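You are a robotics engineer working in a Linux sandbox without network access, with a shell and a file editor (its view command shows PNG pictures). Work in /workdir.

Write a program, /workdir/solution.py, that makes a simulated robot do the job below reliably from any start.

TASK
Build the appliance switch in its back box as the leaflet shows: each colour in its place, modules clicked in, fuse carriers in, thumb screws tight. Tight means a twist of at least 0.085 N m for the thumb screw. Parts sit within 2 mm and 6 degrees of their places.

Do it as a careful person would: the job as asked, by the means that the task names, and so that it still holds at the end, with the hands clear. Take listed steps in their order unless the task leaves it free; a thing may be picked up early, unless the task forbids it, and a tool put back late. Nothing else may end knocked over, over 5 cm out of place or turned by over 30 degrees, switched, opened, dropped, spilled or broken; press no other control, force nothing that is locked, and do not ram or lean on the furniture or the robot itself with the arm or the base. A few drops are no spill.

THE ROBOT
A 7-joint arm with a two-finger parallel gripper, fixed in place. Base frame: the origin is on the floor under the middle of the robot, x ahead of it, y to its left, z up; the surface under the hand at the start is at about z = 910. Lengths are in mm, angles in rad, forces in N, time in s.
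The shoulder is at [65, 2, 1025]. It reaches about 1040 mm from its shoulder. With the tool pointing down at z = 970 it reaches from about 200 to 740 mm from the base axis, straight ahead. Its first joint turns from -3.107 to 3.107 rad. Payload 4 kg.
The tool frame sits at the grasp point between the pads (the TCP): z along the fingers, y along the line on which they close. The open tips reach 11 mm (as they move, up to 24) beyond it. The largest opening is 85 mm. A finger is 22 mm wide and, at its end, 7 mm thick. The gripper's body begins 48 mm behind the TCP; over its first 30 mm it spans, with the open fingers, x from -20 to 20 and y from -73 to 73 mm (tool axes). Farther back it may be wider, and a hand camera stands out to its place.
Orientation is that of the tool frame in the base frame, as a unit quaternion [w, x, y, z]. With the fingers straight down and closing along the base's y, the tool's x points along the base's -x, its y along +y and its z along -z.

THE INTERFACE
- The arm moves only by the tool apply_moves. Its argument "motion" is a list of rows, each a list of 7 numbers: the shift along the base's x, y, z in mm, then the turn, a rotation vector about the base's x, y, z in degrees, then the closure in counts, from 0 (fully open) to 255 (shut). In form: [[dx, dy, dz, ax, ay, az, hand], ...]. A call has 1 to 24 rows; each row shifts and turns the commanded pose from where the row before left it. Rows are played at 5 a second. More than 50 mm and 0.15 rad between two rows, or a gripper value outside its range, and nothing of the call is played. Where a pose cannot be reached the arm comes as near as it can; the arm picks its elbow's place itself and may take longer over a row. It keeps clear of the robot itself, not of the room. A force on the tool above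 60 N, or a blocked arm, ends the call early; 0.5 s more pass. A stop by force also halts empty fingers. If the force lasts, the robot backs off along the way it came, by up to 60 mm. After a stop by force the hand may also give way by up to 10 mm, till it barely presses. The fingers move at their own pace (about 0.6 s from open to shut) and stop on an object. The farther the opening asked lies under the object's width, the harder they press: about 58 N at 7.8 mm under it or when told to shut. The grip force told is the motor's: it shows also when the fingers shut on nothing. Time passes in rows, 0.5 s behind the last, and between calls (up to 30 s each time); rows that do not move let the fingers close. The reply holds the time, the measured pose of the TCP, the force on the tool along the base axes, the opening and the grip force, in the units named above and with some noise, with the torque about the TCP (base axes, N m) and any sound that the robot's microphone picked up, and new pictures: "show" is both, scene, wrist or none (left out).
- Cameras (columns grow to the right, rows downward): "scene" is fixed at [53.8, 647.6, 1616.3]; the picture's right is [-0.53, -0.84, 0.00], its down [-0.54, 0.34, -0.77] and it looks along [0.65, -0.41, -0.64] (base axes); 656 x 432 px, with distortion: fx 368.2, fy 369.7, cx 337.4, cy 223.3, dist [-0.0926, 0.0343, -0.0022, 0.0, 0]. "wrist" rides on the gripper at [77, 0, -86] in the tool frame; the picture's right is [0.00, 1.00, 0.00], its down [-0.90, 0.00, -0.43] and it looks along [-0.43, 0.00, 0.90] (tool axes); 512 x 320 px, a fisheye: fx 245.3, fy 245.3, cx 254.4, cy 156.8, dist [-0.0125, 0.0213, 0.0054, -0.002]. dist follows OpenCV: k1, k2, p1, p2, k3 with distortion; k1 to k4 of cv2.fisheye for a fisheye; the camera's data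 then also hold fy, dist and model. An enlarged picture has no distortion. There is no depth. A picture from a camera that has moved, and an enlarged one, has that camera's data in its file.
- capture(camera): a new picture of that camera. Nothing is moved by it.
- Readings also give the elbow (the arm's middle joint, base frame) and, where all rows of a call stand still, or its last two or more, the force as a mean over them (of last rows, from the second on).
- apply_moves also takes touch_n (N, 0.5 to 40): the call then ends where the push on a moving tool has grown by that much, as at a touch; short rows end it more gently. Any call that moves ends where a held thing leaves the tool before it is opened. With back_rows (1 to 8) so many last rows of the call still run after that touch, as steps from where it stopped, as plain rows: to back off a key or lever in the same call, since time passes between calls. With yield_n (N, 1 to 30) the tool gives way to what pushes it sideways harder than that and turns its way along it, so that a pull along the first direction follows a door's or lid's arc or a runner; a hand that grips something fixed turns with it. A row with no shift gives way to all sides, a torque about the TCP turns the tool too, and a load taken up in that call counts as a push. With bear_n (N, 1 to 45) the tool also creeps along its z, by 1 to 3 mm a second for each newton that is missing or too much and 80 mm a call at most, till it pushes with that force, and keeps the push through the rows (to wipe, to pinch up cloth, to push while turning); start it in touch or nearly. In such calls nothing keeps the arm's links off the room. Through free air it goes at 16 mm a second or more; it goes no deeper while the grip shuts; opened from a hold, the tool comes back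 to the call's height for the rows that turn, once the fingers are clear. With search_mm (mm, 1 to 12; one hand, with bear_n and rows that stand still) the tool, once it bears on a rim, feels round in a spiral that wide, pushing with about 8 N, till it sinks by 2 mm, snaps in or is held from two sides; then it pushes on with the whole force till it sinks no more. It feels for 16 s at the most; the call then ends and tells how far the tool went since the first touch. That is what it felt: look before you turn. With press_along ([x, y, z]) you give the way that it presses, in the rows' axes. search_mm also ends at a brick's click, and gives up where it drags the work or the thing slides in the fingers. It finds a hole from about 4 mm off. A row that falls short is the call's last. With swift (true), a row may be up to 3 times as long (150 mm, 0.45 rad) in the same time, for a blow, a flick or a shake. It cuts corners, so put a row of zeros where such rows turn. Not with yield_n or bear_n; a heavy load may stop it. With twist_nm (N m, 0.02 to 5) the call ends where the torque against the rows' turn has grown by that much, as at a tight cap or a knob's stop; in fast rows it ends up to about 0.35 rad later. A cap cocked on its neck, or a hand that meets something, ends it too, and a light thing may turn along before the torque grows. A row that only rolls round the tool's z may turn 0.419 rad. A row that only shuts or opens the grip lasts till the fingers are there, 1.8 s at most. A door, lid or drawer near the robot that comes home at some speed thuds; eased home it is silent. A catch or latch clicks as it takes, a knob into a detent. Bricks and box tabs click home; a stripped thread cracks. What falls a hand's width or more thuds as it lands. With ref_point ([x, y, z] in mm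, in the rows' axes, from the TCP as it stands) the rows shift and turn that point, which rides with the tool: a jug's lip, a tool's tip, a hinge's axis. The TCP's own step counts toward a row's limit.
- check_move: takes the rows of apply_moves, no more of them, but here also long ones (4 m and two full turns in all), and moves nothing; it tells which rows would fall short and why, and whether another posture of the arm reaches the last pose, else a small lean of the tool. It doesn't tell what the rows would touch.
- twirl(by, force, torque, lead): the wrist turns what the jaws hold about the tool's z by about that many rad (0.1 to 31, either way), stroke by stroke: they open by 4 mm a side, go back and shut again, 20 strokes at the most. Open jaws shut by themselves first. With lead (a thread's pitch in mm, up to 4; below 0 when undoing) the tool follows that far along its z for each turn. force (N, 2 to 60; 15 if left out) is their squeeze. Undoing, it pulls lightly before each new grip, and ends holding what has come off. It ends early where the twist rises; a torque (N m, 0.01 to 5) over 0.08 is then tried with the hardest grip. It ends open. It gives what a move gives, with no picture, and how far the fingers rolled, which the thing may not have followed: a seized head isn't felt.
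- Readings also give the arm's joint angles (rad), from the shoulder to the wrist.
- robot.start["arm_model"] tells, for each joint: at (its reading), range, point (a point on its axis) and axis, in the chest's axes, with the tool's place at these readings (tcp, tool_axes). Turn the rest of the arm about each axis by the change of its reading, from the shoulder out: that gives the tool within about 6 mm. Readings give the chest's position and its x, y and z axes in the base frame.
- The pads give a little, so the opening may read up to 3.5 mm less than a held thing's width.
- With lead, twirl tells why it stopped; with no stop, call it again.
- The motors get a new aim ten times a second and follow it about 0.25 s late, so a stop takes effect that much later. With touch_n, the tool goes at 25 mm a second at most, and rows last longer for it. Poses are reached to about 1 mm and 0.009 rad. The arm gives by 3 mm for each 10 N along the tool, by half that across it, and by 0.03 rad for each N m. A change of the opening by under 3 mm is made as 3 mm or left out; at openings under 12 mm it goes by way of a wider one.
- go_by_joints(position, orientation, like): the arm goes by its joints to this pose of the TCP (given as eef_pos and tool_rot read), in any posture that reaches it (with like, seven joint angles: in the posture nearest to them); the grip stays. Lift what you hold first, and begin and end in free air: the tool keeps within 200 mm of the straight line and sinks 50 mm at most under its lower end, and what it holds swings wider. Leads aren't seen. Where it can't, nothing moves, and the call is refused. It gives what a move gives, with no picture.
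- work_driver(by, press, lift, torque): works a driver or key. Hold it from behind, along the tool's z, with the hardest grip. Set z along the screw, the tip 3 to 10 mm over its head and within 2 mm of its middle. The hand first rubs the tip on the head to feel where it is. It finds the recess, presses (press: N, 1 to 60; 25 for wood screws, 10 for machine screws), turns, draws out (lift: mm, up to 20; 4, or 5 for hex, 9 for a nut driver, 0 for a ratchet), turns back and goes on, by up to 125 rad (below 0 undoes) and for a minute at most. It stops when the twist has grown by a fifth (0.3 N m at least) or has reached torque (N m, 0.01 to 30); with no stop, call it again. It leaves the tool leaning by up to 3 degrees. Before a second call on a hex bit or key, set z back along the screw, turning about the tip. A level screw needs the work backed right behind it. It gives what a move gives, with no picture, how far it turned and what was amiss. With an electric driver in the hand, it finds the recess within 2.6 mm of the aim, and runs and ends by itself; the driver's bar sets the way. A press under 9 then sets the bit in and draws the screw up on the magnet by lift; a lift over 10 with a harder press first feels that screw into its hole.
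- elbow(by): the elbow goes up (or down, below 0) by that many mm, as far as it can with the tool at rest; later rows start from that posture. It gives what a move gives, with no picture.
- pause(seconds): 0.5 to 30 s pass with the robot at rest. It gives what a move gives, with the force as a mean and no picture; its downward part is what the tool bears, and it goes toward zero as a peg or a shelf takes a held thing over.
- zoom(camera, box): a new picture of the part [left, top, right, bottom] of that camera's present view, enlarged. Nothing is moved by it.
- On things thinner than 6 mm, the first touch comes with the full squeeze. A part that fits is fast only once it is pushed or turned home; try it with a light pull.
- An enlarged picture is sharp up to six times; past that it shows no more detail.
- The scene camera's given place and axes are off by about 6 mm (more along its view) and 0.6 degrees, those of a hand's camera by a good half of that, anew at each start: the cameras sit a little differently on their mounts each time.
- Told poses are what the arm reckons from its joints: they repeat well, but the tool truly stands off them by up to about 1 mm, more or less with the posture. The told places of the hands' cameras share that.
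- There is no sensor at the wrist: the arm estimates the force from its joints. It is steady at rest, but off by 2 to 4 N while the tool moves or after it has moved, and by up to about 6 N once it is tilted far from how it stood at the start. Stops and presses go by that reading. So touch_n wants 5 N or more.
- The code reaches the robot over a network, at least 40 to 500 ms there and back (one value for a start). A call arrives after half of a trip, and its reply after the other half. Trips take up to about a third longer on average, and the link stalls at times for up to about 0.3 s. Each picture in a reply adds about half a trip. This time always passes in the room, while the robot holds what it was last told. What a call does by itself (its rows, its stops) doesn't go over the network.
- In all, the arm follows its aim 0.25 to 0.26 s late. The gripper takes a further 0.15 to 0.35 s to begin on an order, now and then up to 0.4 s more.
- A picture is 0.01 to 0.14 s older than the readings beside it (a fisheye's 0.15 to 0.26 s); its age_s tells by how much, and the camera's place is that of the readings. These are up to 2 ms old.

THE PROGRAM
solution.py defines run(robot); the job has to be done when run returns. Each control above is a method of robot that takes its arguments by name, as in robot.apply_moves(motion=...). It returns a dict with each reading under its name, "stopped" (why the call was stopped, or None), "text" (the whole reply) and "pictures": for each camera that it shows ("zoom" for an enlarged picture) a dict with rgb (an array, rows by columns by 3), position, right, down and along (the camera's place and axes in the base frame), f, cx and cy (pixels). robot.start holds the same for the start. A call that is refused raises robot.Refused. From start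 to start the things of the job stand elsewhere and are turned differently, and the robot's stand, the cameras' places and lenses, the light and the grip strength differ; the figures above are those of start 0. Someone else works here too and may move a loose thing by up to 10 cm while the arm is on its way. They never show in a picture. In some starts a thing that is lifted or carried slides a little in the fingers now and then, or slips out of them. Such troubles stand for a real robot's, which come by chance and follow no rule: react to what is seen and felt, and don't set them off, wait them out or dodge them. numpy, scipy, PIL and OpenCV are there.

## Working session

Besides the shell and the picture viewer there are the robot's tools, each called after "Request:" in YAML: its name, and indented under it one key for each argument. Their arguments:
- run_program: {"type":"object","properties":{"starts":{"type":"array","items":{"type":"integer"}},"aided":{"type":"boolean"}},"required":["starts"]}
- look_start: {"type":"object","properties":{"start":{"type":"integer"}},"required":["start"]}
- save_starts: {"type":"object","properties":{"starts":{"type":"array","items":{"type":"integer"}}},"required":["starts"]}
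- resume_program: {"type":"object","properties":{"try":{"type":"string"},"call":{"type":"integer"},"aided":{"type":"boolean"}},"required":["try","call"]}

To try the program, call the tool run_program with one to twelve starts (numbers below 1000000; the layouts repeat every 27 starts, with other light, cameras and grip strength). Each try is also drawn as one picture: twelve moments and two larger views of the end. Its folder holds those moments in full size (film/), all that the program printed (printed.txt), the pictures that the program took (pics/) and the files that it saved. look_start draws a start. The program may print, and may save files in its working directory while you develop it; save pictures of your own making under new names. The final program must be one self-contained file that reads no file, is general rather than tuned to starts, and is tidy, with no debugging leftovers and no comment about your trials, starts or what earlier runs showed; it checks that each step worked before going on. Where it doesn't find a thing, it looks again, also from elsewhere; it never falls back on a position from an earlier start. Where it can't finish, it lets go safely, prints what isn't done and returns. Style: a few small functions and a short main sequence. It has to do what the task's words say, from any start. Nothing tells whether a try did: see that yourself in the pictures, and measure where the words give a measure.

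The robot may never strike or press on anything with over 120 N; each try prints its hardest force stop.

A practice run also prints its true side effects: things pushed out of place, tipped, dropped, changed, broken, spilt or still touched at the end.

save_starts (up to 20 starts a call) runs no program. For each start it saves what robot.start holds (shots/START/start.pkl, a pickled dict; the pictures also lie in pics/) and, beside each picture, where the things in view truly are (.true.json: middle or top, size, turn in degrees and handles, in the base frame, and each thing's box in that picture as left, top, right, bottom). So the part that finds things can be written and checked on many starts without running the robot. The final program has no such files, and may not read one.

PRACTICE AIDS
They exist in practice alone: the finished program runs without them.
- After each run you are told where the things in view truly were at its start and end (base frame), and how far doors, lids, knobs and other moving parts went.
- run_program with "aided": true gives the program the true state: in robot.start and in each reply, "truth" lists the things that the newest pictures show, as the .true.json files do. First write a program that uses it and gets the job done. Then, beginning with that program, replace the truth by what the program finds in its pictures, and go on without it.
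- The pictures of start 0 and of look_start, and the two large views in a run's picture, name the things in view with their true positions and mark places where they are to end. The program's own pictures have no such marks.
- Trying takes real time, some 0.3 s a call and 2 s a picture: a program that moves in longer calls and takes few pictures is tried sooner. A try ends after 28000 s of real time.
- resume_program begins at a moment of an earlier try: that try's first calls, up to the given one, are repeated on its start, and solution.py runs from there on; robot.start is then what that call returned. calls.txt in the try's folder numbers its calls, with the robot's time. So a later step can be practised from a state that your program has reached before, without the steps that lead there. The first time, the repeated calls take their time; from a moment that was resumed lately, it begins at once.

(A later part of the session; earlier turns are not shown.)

View /workdir/v/a.png

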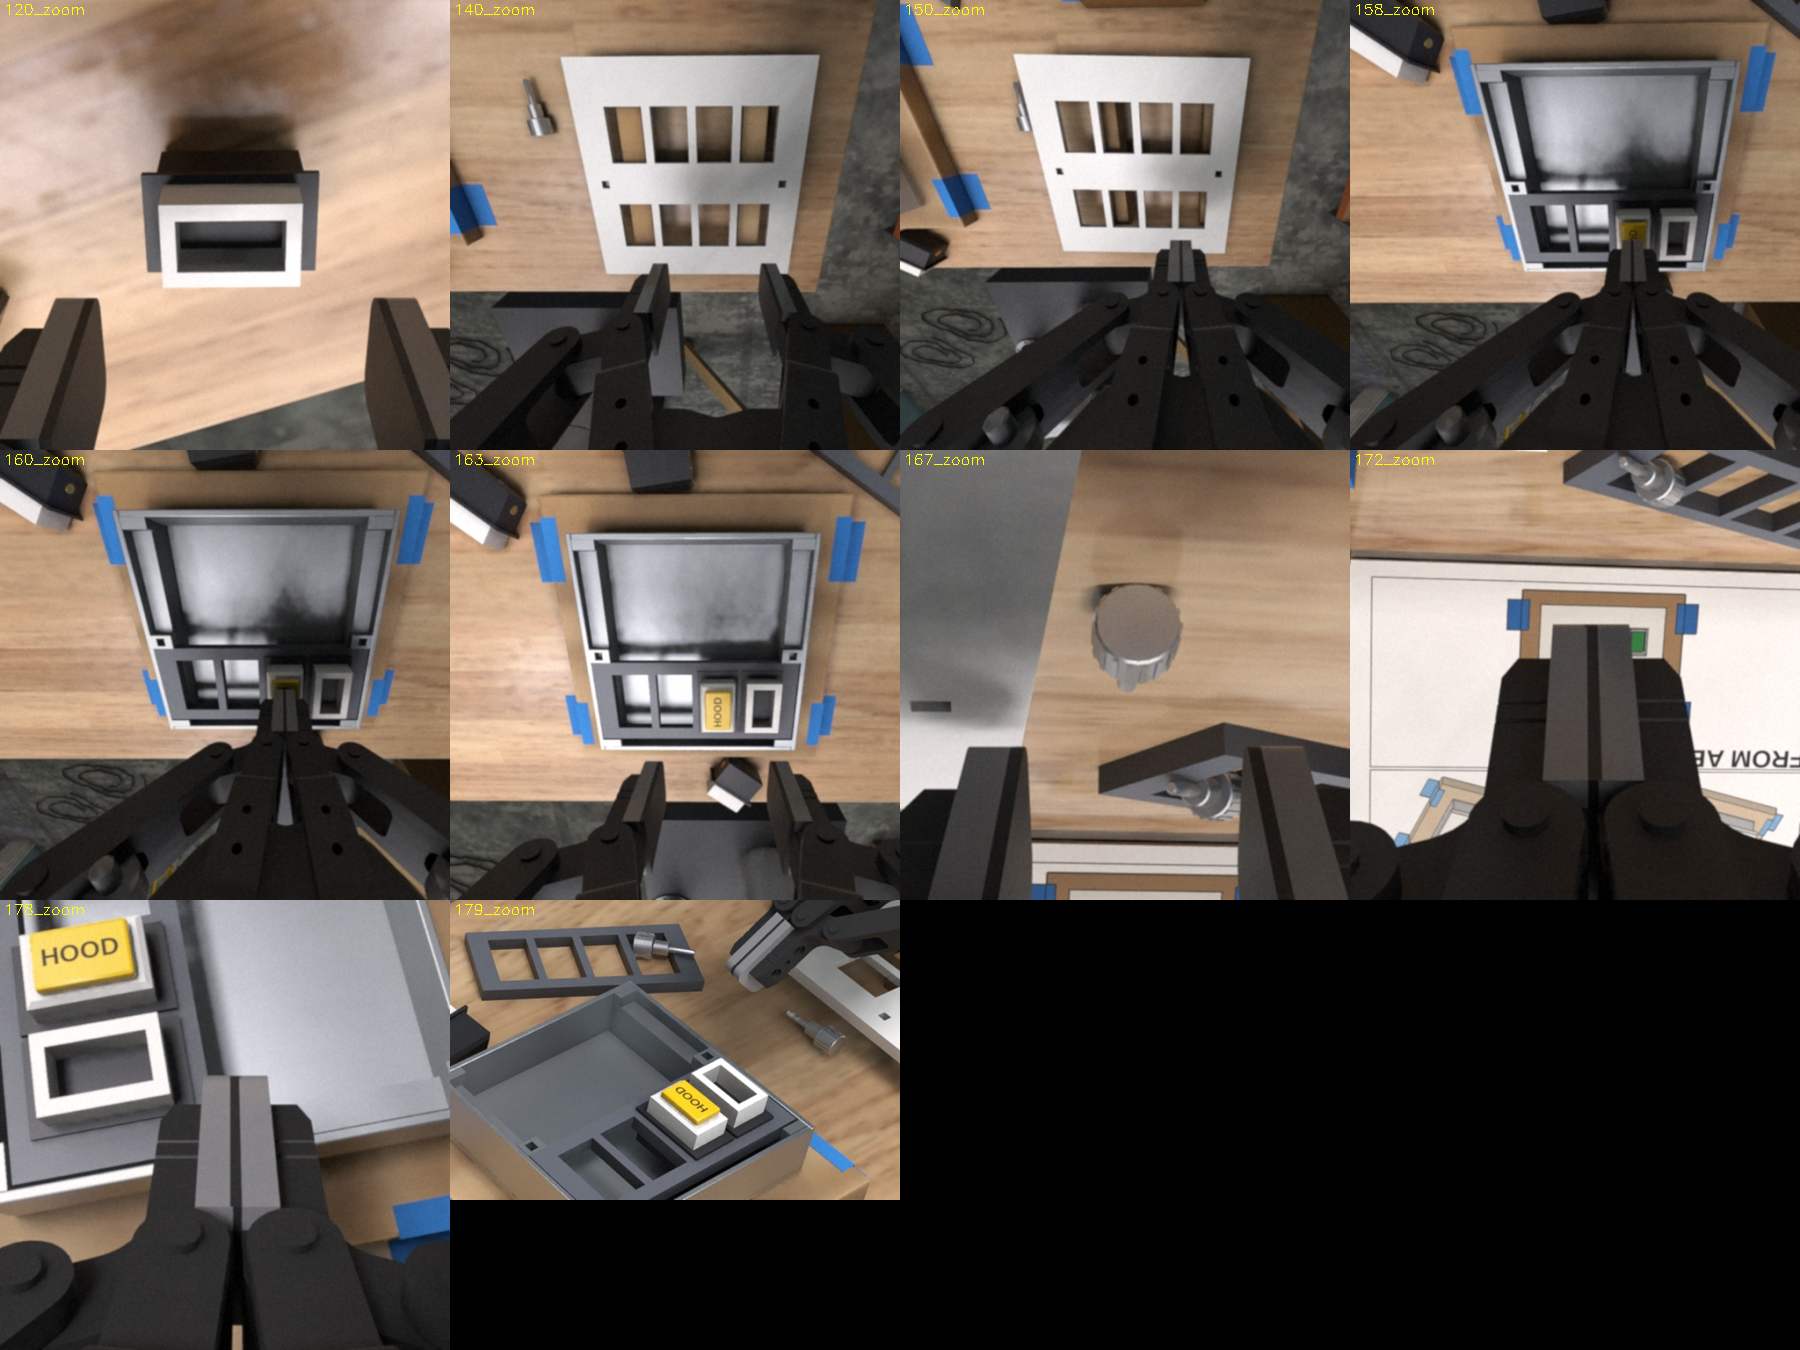

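```bash
cd /workdir; ls; ls src runs; cat src/a_geom.py src/b_arm0.py src/z_head.py src/z_exp.py
```

```text
kin.py
lib0.py
lib1.py
log.txt
m1.pkl
m1.py
m2.pkl
m2.py
m3.pkl
m3.py
m4.py
meas.py
pics
runs
sheet.py
shots
solution.py
src
start0
v
vis.py
runs:
002_start1
003_start0
004_start0
005_start0
006_start1
006_start10
006_start3
006_start5
006_start7
006_start8
007_start0
008_start0

src:
a_geom.py
b_arm0.py
z_exp.py
z_head.py
"""Builds the appliance switch in its back box, guided by the wrist camera.

Lengths are in mm. A pose is a 4 x 4 matrix. The bench frame lies on the work top under the
middle of the back box, with x to the right and y to the back as seen from the FRONT label.
"""
import itertools
from dataclasses import dataclass, field

import cv2
import numpy as np
from numpy.linalg import inv, norm
from scipy.spatial.transform import Rotation

X, Y, Z = np.eye(3)


class Trouble(Exception):
    """A step did not work as planned."""


# ---------------------------------------------------------------- poses

def pose(rotation, position=(0, 0, 0)):
    T = np.eye(4)
    T[:3, :3], T[:3, 3] = rotation, position
    return T


def shift(*by):
    return pose(np.eye(3), np.ravel(by))


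def turn(axis, degrees=1.0):
    return pose(cv2.Rodrigues(np.radians(np.asarray(axis, float) * degrees))[0])


def twist(x):
    """The pose of a shift x[:3] and a rotation vector x[3:] in degrees."""
    return shift(x[:3]) @ turn(x[3:])


def untwist(T):
    return np.r_[T[:3, 3], Rotation.from_matrix(T[:3, :3]).as_rotvec(degrees=True)]


def carry(T, points):
    return np.asarray(points, float) @ T[:3, :3].T + T[:3, 3]


def aimed(position, z, y):
    return pose(np.array([np.cross(y, z), y, z]).T, position)


def heading(v):
    return np.degrees(np.arctan2(v[1], v[0]))


def raised(T, by):
    return shift(0, 0, by) @ T


# ---------------------------------------------------------------- the arm

SHOULDER, UPPER_ARM, FOREARM, HAND = np.array([60, 0, 1025.]), 420.7, 314.3, 309.5
JOINT_LOW = np.array([-2.2, -0.6, -1, 0.25, -2.0, 0.35, -2.85])
JOINT_HIGH = np.array([2.2, 1.6, 1, 2.42, 2.0, 1.99, 2.85])
CAMERA = aimed([77, 0, -86], [-0.4311, 0, 0.9023], [-0.9023, 0, -0.4311])


def joints_for(T):
    """Joint angles with the elbow upright, for one tool pose or a stack of them."""
    d = T[..., :3, 3] - HAND * T[..., :3, 2] - SHOULDER
    bend = np.arccos(np.clip(((d * d).sum(-1) - UPPER_ARM ** 2 - FOREARM ** 2) / (2 * UPPER_ARM * FOREARM), -1, 1))
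    pan = np.arctan2(d[..., 1], d[..., 0])
    lean = np.arctan2(np.hypot(d[..., 0], d[..., 1]), d[..., 2]) - np.arctan2(
        FOREARM * np.sin(bend), UPPER_ARM + FOREARM * np.cos(bend))
    forearm = Rotation.from_euler("ZY", np.stack([pan, lean + bend], -1)).as_matrix()
    M = np.swapaxes(forearm, -1, -2) @ (T[..., :3, :3] * [-1, -1, 1])
    return np.stack([pan, lean, 0 * pan, bend, -np.arctan2(M[..., 1, 2], M[..., 0, 2]),
                     np.arccos(np.clip(M[..., 2, 2], -1, 1)), -np.arctan2(M[..., 2, 1], -M[..., 2, 0])], -1)


def pose_for(q):
    q = np.degrees(q)
    return (shift(SHOULDER) @ turn(Z, q[0]) @ turn(Y, q[1]) @ shift(UPPER_ARM * Z) @ turn(Y, q[3])
            @ shift(FOREARM * Z) @ turn(Z, -q[4]) @ turn(Y, q[5]) @ turn(Z, 180 - q[6]) @ shift(HAND * Z))


def leeway(T):
    """How far (rad) the arm stays inside its working range at these tool poses."""
    q = joints_for(T)
    return np.minimum(q - JOINT_LOW, JOINT_HIGH - q).min(-1)


def tip_reach(opening):
    """How far the finger tips stand beyond the TCP."""
    return min(24.0, np.sqrt(57.15 ** 2 - (opening / 2 - 4.9) ** 2) - 32.2)


class Arm:
    def __init__(self, robot):
        self.robot = robot
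        self.read(robot.start)
        self.asked = self.opening

    def read(self, reply):
        self.reply, self.opening = reply, reply["opening"]
        self.T = pose(Rotation.from_quat(np.roll(reply["tool_rot"], -1)).as_matrix(), reply["eef_pos"])
        return reply

    def play(self, poses, **options):
        """Goes through the poses, one a row."""
        rows, last = [], self.T
        for T in poses:
            rows.append([*(T[:3, 3] - last[:3, 3]), *untwist(T @ inv(last))[3:], round(255 - 3 * self.asked)])
            last = T
        for i in range(0, len(rows), 24):
            self.read(self.robot.apply_moves(motion=np.clip(rows[i:i + 24], -255, 255).tolist(), **options))
            if self.reply["stopped"]:
                break
        return self.reply

    def go(self, goal, step=40, **options):
        return self.play(line(self.T, goal, step), **options)

    def grip(self, opening):
        self.asked = min(max(opening, 0), 85)
        self.play([self.T])
        return self.opening

    def swing(self, goal):
        self.read(self.robot.go_by_joints(
            position=goal[:3, 3].tolist(), like=joints_for(goal).tolist(),
            orientation=np.roll(Rotation.from_matrix(goal[:3, :3]).as_quat(), 1).tolist()))

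    def travel(self, goal):
        a, b = joints_for(self.T), joints_for(goal)
        for n in range(1, 200):
            P = [pose_for(a + (b - a) * k / n) for k in range(n + 1)]
            d = np.array([untwist(inv(A) @ B) for A, B in zip(P, P[1:])])
            if norm(d[:, :3], axis=1).max() < 48 and norm(d[:, 3:], axis=1).max() < 8.3:
                return self.play(P[1:])


def line(start, goal, step=40):
    d = untwist(inv(start) @ goal)
    n = int(max(norm(d[:3]) / step, norm(d[3:]) / 8)) + 1
    return [start @ twist(d * k / n) for k in range(1, n + 1)]


LOG=open('log.txt','w')
def L(*a): print(*a,file=LOG,flush=True)
np.set_printoptions(precision=2,suppress=True,linewidth=200)
def extra(r):
    known=('t:','eef_pos','tool_rot','wrist_force','moment','opening','grip_force','joint','elbow','chest','mean force','stopped in')
    return ' | '.join(l for l in r['text'].split('\n') if not l.startswith(known))
def st(a,name,goal=None):
    r=a.reply
    L(name,'t',r['t'],r['eef_pos'],'F',r['wrist_force'],r.get('mean force',''),'op',r['opening'],r['grip_force'],'' if goal is None else untwist(inv(goal)@a.T),'STOP' if r['stopped'] else '',extra(r))
def zoom(a,P,half=60):
    v=carry(inv(a.T@CAMERA),P); r=np.hypot(v[0],v[1]); u=np.array([254.4,156.8])+245.3*np.arctan2(r,v[2])*v[:2]/max(r,1e-9)
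    u=np.clip(u,half,[512-half,320-half]).astype(int)
    return a.robot.zoom(camera='wrist',box=[int(u[0]-half),int(u[1]-half),int(u[0]+half),int(u[1]+half)])
def tr(r,name): return [(t['centre'],t['yaw'],t['tilt']) for t in r['truth'] if name in t['name']]
def run(robot):
    a=Arm(robot); B=shift(478.3,100.3,910)@turn(Z,-90)
    def pickbest(D,g): return D if leeway(D@g)>=leeway(D@turn(Z,180)@g) else D@turn(Z,180)
    def settle(G):
        for k in range(4):
            e=G[:3,3]-a.T[:3,3]
            if norm(e[:2])<.3: break
            a.go(a.T@twist(.7*untwist(inv(a.T)@G)))
    M=shift(446.5,237.2,921.8)@turn(Z,148)@turn(Y,-84); z=-np.array([1,0,1])/2**.5
    g=max((aimed(z*(3-tip_reach(42)),z,s*Y) for s in (1,-1)),key=lambda g:leeway(M@g))
    g=max((aimed(-X*(3-tip_reach(42)),-X,s*Y) for s in (1,-1)),key=lambda g:leeway(M@g))
    a.asked=52; a.travel(raised(M@g,90)); a.go(M@g); a.grip(0); st(a,'grip',M@g); a.go(raised(a.T,40))
    M2=shift(407,345,921.8)@turn(Z,-31)@turn(Y,-84); a.travel(raised(M2@g,40)); a.go(raised(M2@g,-4),step=2,touch_n=5); a.grip(54); a.go(raised(a.T,40)); M=M2
    g=max((aimed(z*(3-tip_reach(42)),z,s*Y) for s in (1,-1)),key=lambda g:leeway(M@g))
    a.travel(M@g@shift(0,0,-50)); a.go(M@g); a.grip(0); st(a,'grip',M@g); g=inv(M)@a.T; a.go(raised(a.T,60))
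    U=shift(407,345,932)@turn(Z,160); a.travel(raised(U@g,40)); a.go(raised(U@g,6)); a.go(raised(U@g,-4),step=2,touch_n=5); a.grip(54); a.go(a.T@shift(0,0,-50))
    g=aimed([0,0,3+tip_reach(32)],-Z,g[:3,1].round()); a.asked=46; a.travel(raised(U@g,50)); r=zoom(a,U[:3,3],70); L(tr(r,'fuse mod')); U=shift(406,345.3,932)@turn(Z,160); a.go(raised(U@g,15)); a.go(U@g); a.grip(0); st(a,'grip',U@g)
    g=inv(U)@a.T; a.go(raised(a.T,90)); D=pickbest(B@shift(42,-31,50),g)
    a.travel(raised(D@g,60)); a.go(raised(D@g,26)); settle(raised(D@g,26)); a.go(raised(D@g,-3),step=2,touch_n=6); st(a,'touch',D@g)
    a.play([a.T]*10,bear_n=35); st(a,'bear',D@g); a.play([a.T]*4,bear_n=2); st(a,'relax',D@g)
    a.grip(42); a.go(raised(a.T,60)); st(a,'up')
    # plate
    P=shift(443,-185,932)@turn(Z,-90); g=aimed([14,-31,4+tip_reach(33.4)],-Z,X)
    if leeway(P@g)<leeway(P@g@turn(Z,180)): g=g@turn(Z,180)
    a.asked=44; a.travel(raised(P@g,70)); zoom(a,P[:3,3],150); a.go(raised(P@g,10)); a.go(P@g); settle(P@g); st(a,'down',P@g); a.grip(0); st(a,'grip',P@g); g=inv(P)@a.T
    a.go(raised(a.T,70)); st(a,'lifted'); r=zoom(a,carry(a.T@inv(g),[0,0,0]),159); L(tr(r,'plate'))
    D=B@shift(0,0,52); a.travel(raised(D@g,45)); a.go(raised(D@g,20)); settle(raised(D@g,20)); st(a,'over',raised(D@g,20)); r=zoom(a,carry(D,[0,0,20]),159); L(tr(r,'plate'))
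    a.go(raised(D@g,0),step=1.5,touch_n=5); st(a,'touch',D@g); r=zoom(a,carry(D,[0,0,20]),159); L(tr(r,'plate'))
    a.grip(42); st(a,'open'); a.go(raised(a.T,70)); r=zoom(a,carry(D,[0,0,10]),130); L(tr(r,'plate'),tr(r,'yellow'),tr(r,'fuse mod'))
    # screw
    u=np.array([np.cos(np.radians(7)),np.sin(np.radians(7)),0]); S=aimed(np.array([490,-75,917])+17.5*u,-u,np.cross(Z,u)); L(S[:3,0])
    up=np.sign(S[2,0]); z=-np.array([up,0,1])/2**.5
    g=max((aimed(np.array([0,0,30])+z*(0-tip_reach(14)),z,s*Y) for s in (1,-1)),key=lambda g:leeway(S@g))
    g=shift(up*1.5,0,0)@g
    a.asked=26; a.travel(raised(S@g@shift(0,0,-50),40)); a.go(S@g@shift(0,0,-50)); r=zoom(a,carry(S,[0,0,18]),50); L(tr(r,'screw')); a.go(S@g@shift(0,0,-8)); a.go(S@g,step=2,touch_n=5); st(a,'down',S@g); a.grip(0); st(a,'grip',S@g); g=inv(S)@a.T
    a.go(raised(a.T,80)); r=zoom(a,carry(a.T@inv(g),[0,0,18]),60); L(tr(r,'screw'))
    H=max((B@shift(60.3,0,60)@turn(Z,y) for y in range(0,360,10)),key=lambda H:leeway(H@g)); L(untwist(H))
    a.travel(raised(H@g,50)); a.go(raised(H@g,4)); settle(raised(H@g,4)); st(a,'over',raised(H@g,4)); r=zoom(a,carry(H,[0,0,15]),70); L(tr(r,'screw'))
    robot.zoom(camera='scene',box=[400,215,480,275])
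```

```bash
cd /workdir; cat vis.py meas.py m4.py sheet.py
```

```text
import numpy as np, cv2
from scipy.spatial.transform import Rotation as Ro

def pose(R=np.eye(3), p=(0, 0, 0)):
    T = np.eye(4); T[:3, :3] = R; T[:3, 3] = p
    return T
def twist(x): return pose(cv2.Rodrigues(np.radians(np.array(x[3:6],float)))[0], x[:3])
def carry(T, P): return np.asarray(P) @ T[:3, :3].T + T[:3, 3]
inv=np.linalg.inv

class View:
    def __init__(s, pic, fix=np.eye(4)):
        s.rgb = pic['rgb']; s.f = np.array([pic['f'], pic.get('fy', pic['f'])]); s.c = np.array([pic['cx'], pic['cy']])
        s.model = pic.get('model'); s.dist = pic.get('dist')
        s.told = pose(Ro.from_matrix(np.array([pic['right'], pic['down'], pic['along']]).T).as_matrix(), pic['position'])
        s.set(fix); s.img=cv2.GaussianBlur(s.rgb.astype(np.float32),(0,0),0.8)
    def set(s, fix): s.T = s.told @ fix; s.eye=s.T[:3,3]
    def project(s, P):
        v = (np.asarray(P) - s.T[:3, 3]) @ s.T[:3, :3]
        if s.model == 'fisheye':
            r = np.maximum(np.hypot(v[..., 0], v[..., 1]), 1e-9); th = np.arctan2(r, v[..., 2]); t2 = th * th; k = s.dist
            xy = v[..., :2] * (th * (1 + t2 * (k[0] + t2 * (k[1] + t2 * (k[2] + t2 * k[3])))) / r)[..., None]
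        else:
            xy = v[..., :2] / np.maximum(v[..., 2:], 1e-3)
            if s.model=='radial':
                k=s.dist; r2=(xy**2).sum(-1,keepdims=True); x,y=xy[...,:1],xy[...,1:]
                xy=xy*(1+k[0]*r2+k[1]*r2*r2)+np.concatenate([2*k[2]*x*y+k[3]*(r2+2*x*x),k[2]*(r2+2*y*y)+2*k[3]*x*y],-1)
        return xy * s.f + s.c
    def ray(s,u):
        u=np.asarray(u,float); xy=(u-s.c)/s.f
        if s.model=='fisheye': xy=cv2.fisheye.undistortPoints(xy.reshape(-1,1,2),np.eye(3),np.array(s.dist)).reshape(xy.shape)
        if s.model=='radial': xy=cv2.undistortPoints(xy.reshape(-1,1,2),np.eye(3),np.array(s.dist,float)).reshape(xy.shape)
        d=np.concatenate([xy,np.ones(xy.shape[:-1]+(1,))],-1)@s.T[:3,:3].T
        return d/np.linalg.norm(d,axis=-1,keepdims=True)
    def hit(s,u,z):
        d=s.ray(u); return s.eye+d*((z-s.eye[2])/d[...,2:])

class Solid:
    """Convex prism or frustum between two rings of corners."""
    def __init__(s, low, high, colour):
        n = len(low); s.V = np.vstack([low, high]); s.colour = colour
        s.faces = [[i, (i + 1) % n, (i + 1) % n + n, i + n] for i in range(n)] + [list(range(n))[::-1], list(range(n, 2 * n))]
        N = np.array([np.cross(s.V[f[1]] - s.V[f[0]], s.V[f[2]] - s.V[f[0]]) for f in s.faces])
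        s.N = N / np.linalg.norm(N, axis=1)[:, None]; s.D = np.array([a @ s.V[f[0]] for a, f in zip(s.N, s.faces)])
        s.edges = np.array([e for i in range(n) for j in [(i + 1) % n] for e in ((i, j, i, n), (i + n, j + n, i, n + 1), (j, j + n, i, j))])
    def blocks(s, P, eye, grow=-0.02):
        a = P @ s.N.T - s.D - grow; b = (eye - P) @ s.N.T
        t = -a / np.where(np.abs(b) < 1e-9, 1e-9, b)
        return np.maximum(np.where(b < 0, t, 0).max(1), 0) < np.where(b >= 0, t, 1).min(1)

def block(x, y, z0, z1, colour, at=(0, 0), taper=0.):
    ring = np.array([[-1, -1], [1, -1], [1, 1], [-1, 1]]) / 2
    return Solid(np.c_[ring * [x, y] + at, [z0] * 4], np.c_[ring * [x - 2 * taper, y - 2 * taper] + at, [z1] * 4], colour)
def rod(d, z0, z1, colour, n=16):
    a = np.arange(n) * 2 * np.pi / n; ring = np.c_[np.cos(a), np.sin(a)] * d / 2
    return Solid(np.c_[ring, [z0] * n], np.c_[ring, [z1] * n], colour)

def outline(solids, eye, gap):
    """Visible edge points of a model; index=(solid,a,b,t)."""
    P, D, I = [], [], []
    for k,s in enumerate(solids):
        front = s.N @ eye > s.D
        for a, b, f, g in s.edges:
            if front[f] != front[g] or (front[f] and s.N[f] @ s.N[g] < 0.8):
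                d = s.V[b] - s.V[a]; L = np.linalg.norm(d); n = max(1, int(L / gap)); t = (np.arange(n) + .5) / n
                P.append(s.V[a] + t[:, None] * d); D.append(np.tile(d / L, (n, 1))); I+=[(k,a,b,x) for x in t]
    P, D, I = np.vstack(P), np.vstack(D), np.array(I)
    ok = ~np.any([s.blocks(P, eye) for s in solids], 0)
    return P[ok], D[ok], I[ok]

def find_edges(view, P, D, reach):
    u = view.project(P); t = view.project(P + D * .1) - u; t /= np.linalg.norm(t, axis=1)[:, None] + 1e-9
    n = np.c_[-t[:, 1], t[:, 0]]; k = np.arange(-reach - 2, reach + 3)
    g = (u[:, None, None] + k[None, :, None, None] * n[:, None, None] + np.array([-3, -1.5, 0, 1.5, 3])[None, None, :, None] * t[:, None, None]).astype(np.float32)
    prof = cv2.remap(view.img, g.reshape(len(u), -1, 2), None, cv2.INTER_LINEAR, borderMode=cv2.BORDER_REPLICATE).reshape(len(u), len(k), 5, 3).mean(2)
    G = np.linalg.norm(prof[:, 2:] - prof[:, :-2], axis=2) / 2
    a, b, c = G[:, :-2], G[:, 1:-1], G[:, 2:]
    score = np.where((b >= a) & (b > c), np.minimum(b, 8), 0) * np.exp(-(k[2:-2] / reach) ** 2)
    j = score.argmax(1); i = np.arange(len(u)); a, b, c = a[i, j], b[i, j], c[i, j]
    off = k[2:-2][j] + np.clip((a - c) / (2 * (a - 2 * b + c) - 1e-6), -.5, .5)
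    h, w = view.rgb.shape[:2]
    w_ = np.clip((b - 1.5) / 4, 0, 1) * (score[i, j] > 0) * ((u > 3) & (u < [w - 4, h - 4])).all(1)
    return u + off[:, None] * n, n, w_

def draw(view,solids,T,scale=1,im=None,col=(0,255,0)):
    if im is None: im=cv2.resize(view.rgb[:,:,::-1].copy(),None,fx=scale,fy=scale,interpolation=cv2.INTER_CUBIC)
    P,D,I=outline(solids,carry(inv(T),view.eye),1.0)
    for u in (view.project(carry(T,P))+.5)*scale-.5:
        if np.abs(u).max()<4000: cv2.circle(im,(int(u[0]*16),int(u[1]*16)),8,col,-1,cv2.LINE_AA,4)
    return im

def loadpic(f):
    import json
    d=json.load(open(f+'.json')); d['rgb']=cv2.imread(f+'.png')[:,:,::-1].copy(); return d
from vis import *
from lib1 import Rz,Ry,Rx
from scipy.optimize import least_squares
from sheet import sheet
np.set_printoptions(precision=2,suppress=True,linewidth=200)
def ladder(L,W,h,wx,wy,pitch,col,y=0):
    r=(W-wy)/2; e=(L-3*pitch-wx)/2
    S=[block(L,r,0,h,col,(0,y+s*(W-r)/2)) for s in (-1,1)]
    S+=[block(pitch-wx,wy+1,.05,h-.05,col,(k*pitch,y)) for k in (-1,0,1)]
    S+=[block(e,wy+1,.05,h-.05,col,(s*(L-e)/2,y)) for s in (-1,1)]
    return S
def plate(d):
    L,h,wx,wy,pitch,row,hx,hw=[d[k] for k in 'pL ph pwx pwy pitch row hx hw'.split()]
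    r=L/2-row-wy/2; e=(L-3*pitch-wx)/2; c=2*row-wy
    S=[block(L,r,0,h,'w',(0,s*(L-r)/2)) for s in (-1,1)]
    S+=[block(2*hx-hw,c,0,h,'w')]
    for s in (-1,1):
        S+=[block(pitch-wx,wy+1,.05,h-.05,'w',(k*pitch,s*row)) for k in (-1,0,1)]
        S+=[block(e,row+wy/2+.5-hw/2,.05,h-.05,'w',(t*(L-e)/2,s*(row+wy/2+.5+hw/2)/2)) for t in (-1,1)]
        o=L/2-hx-hw/2
        S+=[block(o,hw+1,.1,h-.1,'w',(s*(L-o)/2,0))]
    return S
def frame(d): return ladder(*[d[k] for k in 'fL fW fh fwx fwy pitch'.split()],'g')
def module(d,sw):
    S=[block(d['bx']-2*d['bc'],d['by']-2*d['bc'],-d['bh'],-d['bh']+d['bcz'],'k',taper=-d['bc']),block(d['bx'],d['by'],-d['bh']+d['bcz'],0,'k'),block(d['flx'],d['fly'],0,d['flh'],'k')]
    if sw:
        S+=[block(d['wx'],d['wy'],d['flh'],d['wh']-d['wcz'],'w'),block(d['wx'],d['wy'],d['wh']-d['wcz'],d['wh'],'w',taper=d['wc']),block(d['rx'],d['ry'],d['wh'],d['rh'],'c')]
    else:
        a=(d['wx']-d['kx'])/2;b=(d['wy']-d['ky'])/2
        S+=[block(a,d['wy'],d['flh'],d['wh'],'w',(s*(d['wx']-a)/2,0)) for s in (-1,1)]+[block(d['kx']+1,b,d['flh'],d['wh']-.05,'w',(0,s*(d['wy']-b)/2)) for s in (-1,1)]
    return S
def box(d):
    X,Y,t,H,lw,ld,hx,hw,gw,sw=[d[k] for k in 'BX BY Bt BH lw ld hx bhw gw sw'.split()]
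    S=[]
    for s in (-1,1):
        S+=[block(X+2*t,t,-H,0,'m',(0,s*(Y+t)/2)),block(t,Y,-H,0,'m',(s*(X+t)/2,0)),block(lw,Y,-H,-ld,'m',(s*(X-lw)/2,0))]
        g=d['gh']
        for u in (-1,1):
            S+=[block(lw,sw,-ld,-d['sh'],'m',(s*(X-lw)/2,u*(Y-sw)/2)),block(lw,(gw-hw)/2,-ld,-g,'m',(s*(X-lw)/2,u*(gw+hw)/4))]
        o=X/2-hx-hw/2; i=hx-hw/2-(X/2-lw)
        S+=[block(o,hw+.5,-ld,-g-.05,'m',(s*(X-o)/2,0)),block(i,hw+.5,-ld,-g-.05,'m',(s*(X/2-lw+i/2),0))]
    return S
def carrier(d): return [block(d['cx'],d['cy'],0,d['ch']-d['cc'],'o'),block(d['cx'],d['cy'],d['ch']-d['cc'],d['ch'],'o',taper=d['cc'])]
def screw(d): return [rod(d['sd1'],0,d['sl1'],'m'),rod(d['sd2'],d['sl1'],d['sl2'],'m'),rod(d['sd3'],d['sl2'],d['sl3'],'m')]
def bundle(obs,poses,d,free,fix,reaches,fixfree=True,sig=None):
    names=list(poses)
    for reach in reaches:
        M=[]
        for v,name,mk in obs:
            v.set(fix); T=poses[name]; S=mk(d)
            P,D,I=outline(S,carry(inv(T),v.eye),1.5)
            u,n,w=find_edges(v,carry(T,P),D@T[:3,:3].T,reach); ok=w>0
            M.append((I[ok],u[ok],n[ok],w[ok]))
        nv=len(obs)
        def unpack(x):
            f=fix@twist(x[:6]*fixfree); ps={k:poses[k]@twist(x[6+6*i:12+6*i]) for i,k in enumerate(names)}
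            dd=dict(d); dd.update({k:d[k]+x[6+6*len(names)+i] for i,k in enumerate(free)}); return f,ps,dd
        def res(x):
            f,ps,dd=unpack(x); r=[]; cache={}
            for (v,name,mk),(I,u,n,w) in zip(obs,M):
                v.set(f)
                if name not in cache:
                    S=mk(dd); cache[name]=(np.vstack([s.V for s in S]),np.cumsum([0]+[len(s.V) for s in S]))
                V,o=cache[name]; k=I[:,0].astype(int); P=V[o[k]+I[:,1].astype(int)]*(1-I[:,3:])+V[o[k]+I[:,2].astype(int)]*I[:,3:]
                r.append(((v.project(carry(ps[name],P))-u)*n).sum(1)*w)
            return np.concatenate(r+[x*0.3])
        o=least_squares(res,np.zeros(6+6*len(names)+len(free)),loss='cauchy',f_scale=max(.7,reach/4),max_nfev=6)
        fix,poses,d=unpack(o.x); print(reach,'med',np.median(np.abs(o.fun)).round(2))
    for v,_,_ in obs: v.set(fix)
    print('fix',fix[:3,3],np.degrees(Ro.from_matrix(fix[:3,:3]).as_rotvec()))
    for k in poses: print(k,poses[k][:3,3],Ro.from_matrix(poses[k][:3,:3]).as_euler('xyz',degrees=True))
    print({k:round(float(d[k]),2) for k in free})
    return fix,poses,d
D0=dict(pL=146,ph=8,pwx=22.6,pwy=33.3,pitch=28,row=31,hx=60.3,hw=5,fL=131,fW=53,fh=8,fwx=23.3,fwy=36.5,
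 bx=23,by=36,bc=1.5,bcz=2.5,bh=22,flx=26,fly=42,flh=2,wx=21,wy=32,wh=14,wc=1,wcz=1.5,rx=17,ry=26,rh=18,kx=12.6,ky=24.6,
 BX=132,BY=126,Bt=2.5,BH=35,lw=12,ld=10,gw=8,sw=5,gh=0,sh=0,bhw=4.6,cx=12,cy=24,ch=24,cc=1,sd1=4,sd2=8,sd3=14,sl1=15,sl2=23,sl3=35)
from meas import *
import pickle,json
def truth(s):
    T={}
    for c in ('scene','wrist'):
        for t in json.load(open(f'shots/{s}/pics/000_{c}.true.json'))['things']: T[(t['name'],tuple(t['centre']))]=t
    return list(T.values())
def bench(s):
    t=[t for t in truth(s) if t['name']=='face plate'][0]; R=Rz(t['yaw']+90)
    return pose(R,np.array(t['centre'])*[1,1,0]+R@[35.5,285.5,0])
def view(s,c='scene'): return View(pickle.load(open(f'shots/{s}/start.pkl','rb'))['pictures'][c])
def tri(L):
    A=0;b=0
    for s,u in L:
        v=view(s); B=inv(bench(s)); r=B[:3,:3]@v.ray(np.array(u,float)); M=np.eye(3)-np.outer(r,r); A=A+M; b=b+M@carry(B,v.eye)
    X=np.linalg.solve(A,b); return X,[float(np.linalg.norm(view(s).project(carry(bench(s),X))-u).round(1)) for s,u in L]
if __name__=='__main__':
    print('cab front corner',tri([(6,(271,62)),(8,(385,99)),(10,(323,89)),(2,(515,103))]))
    print('cab back corner',tri([(6,(360,53)),(8,(465,95))]))
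    print('leaflet TL',tri([(0,(297,135)),(2,(287,178)),(3,(279,109)),(4,(135,95)),(7,(33,182)),(8,(352,168))]))
    print('leaflet TR',tri([(0,(417,104)),(2,(402,173)),(3,(401,150)),(4,(281,19)),(7,(204,77)),(8,(474,199))]))
    print('leaflet BL',tri([(0,(330,243)),(2,(301,281)),(4,(212,208)),(7,(139,287))]))
    print('leaflet BR',tri([(0,(438,198)),(3,(360,254)),(4,(327,108)),(7,(264,180)),(8,(433,307))]))
    ims=[]; P=[]
    for s in range(14):
        B=bench(s); v=view(s); print(s,B[:2,3],'base in bench',carry(inv(B),[60,0,0])[:2],'cam',carry(inv(B),v.eye))
        for t in truth(s): P.append((t['name'],carry(inv(B),t['centre'])))
        x,y=np.meshgrid(np.arange(400,-200,-1.),np.arange(650,-450,-1.),indexing='ij')
        u=v.project(carry(B,np.stack([x,y,x*0+912],-1))).astype(np.float32)
        if s in (0,4,5,7): 
            im=cv2.remap(v.rgb[:,:,::-1],u,None,cv2.INTER_CUBIC)
            for k in range(-400,700,100): cv2.line(im,(650-k,0),(650-k,600),(0,255,0),1); cv2.line(im,(0,400-k),(1100,400-k),(0,255,0),1); cv2.putText(im,str(k),(650-k,590),0,.5,(0,255,255)); cv2.putText(im,str(k),(0,400-k),0,.5,(0,255,255))
            ims.append(im)
    for n,p in P: cv2.circle(ims[0],(int(650-p[1]),int(400-p[0])),4,(255,0,0) if 'module' in n else (0,0,255) if 'carr' in n else (0,255,255) if 'screw' in n else (255,255,255),-1)
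    sheet(ims,'v/a.png',2,900)
import sys,glob,cv2,numpy as np
def sheet(files,out,cols=3,size=512):
    ims=[]
    for f in files:
        im=cv2.imread(f) if isinstance(f,str) else f
        s=size/max(im.shape[:2]); 
        if s!=1: im=cv2.resize(im,None,fx=s,fy=s,interpolation=cv2.INTER_AREA if s<1 else cv2.INTER_CUBIC)
        if isinstance(f,str): cv2.putText(im,f.split('/')[-1][:-4],(3,14),0,0.5,(0,255,255),1)
        ims.append(im)
    H=max(i.shape[0] for i in ims); W=max(i.shape[1] for i in ims)
    rows=(len(ims)+cols-1)//cols
    o=np.zeros((rows*H,min(cols,len(ims))*W,3),np.uint8)
    for k,i in enumerate(ims): o[k//cols*H:k//cols*H+i.shape[0],k%cols*W:k%cols*W+i.shape[1]]=i
    cv2.imwrite(out,o)
if __name__=='__main__':
    sheet(sys.argv[4:],sys.argv[1],int(sys.argv[2]),int(sys.argv[3]))
```

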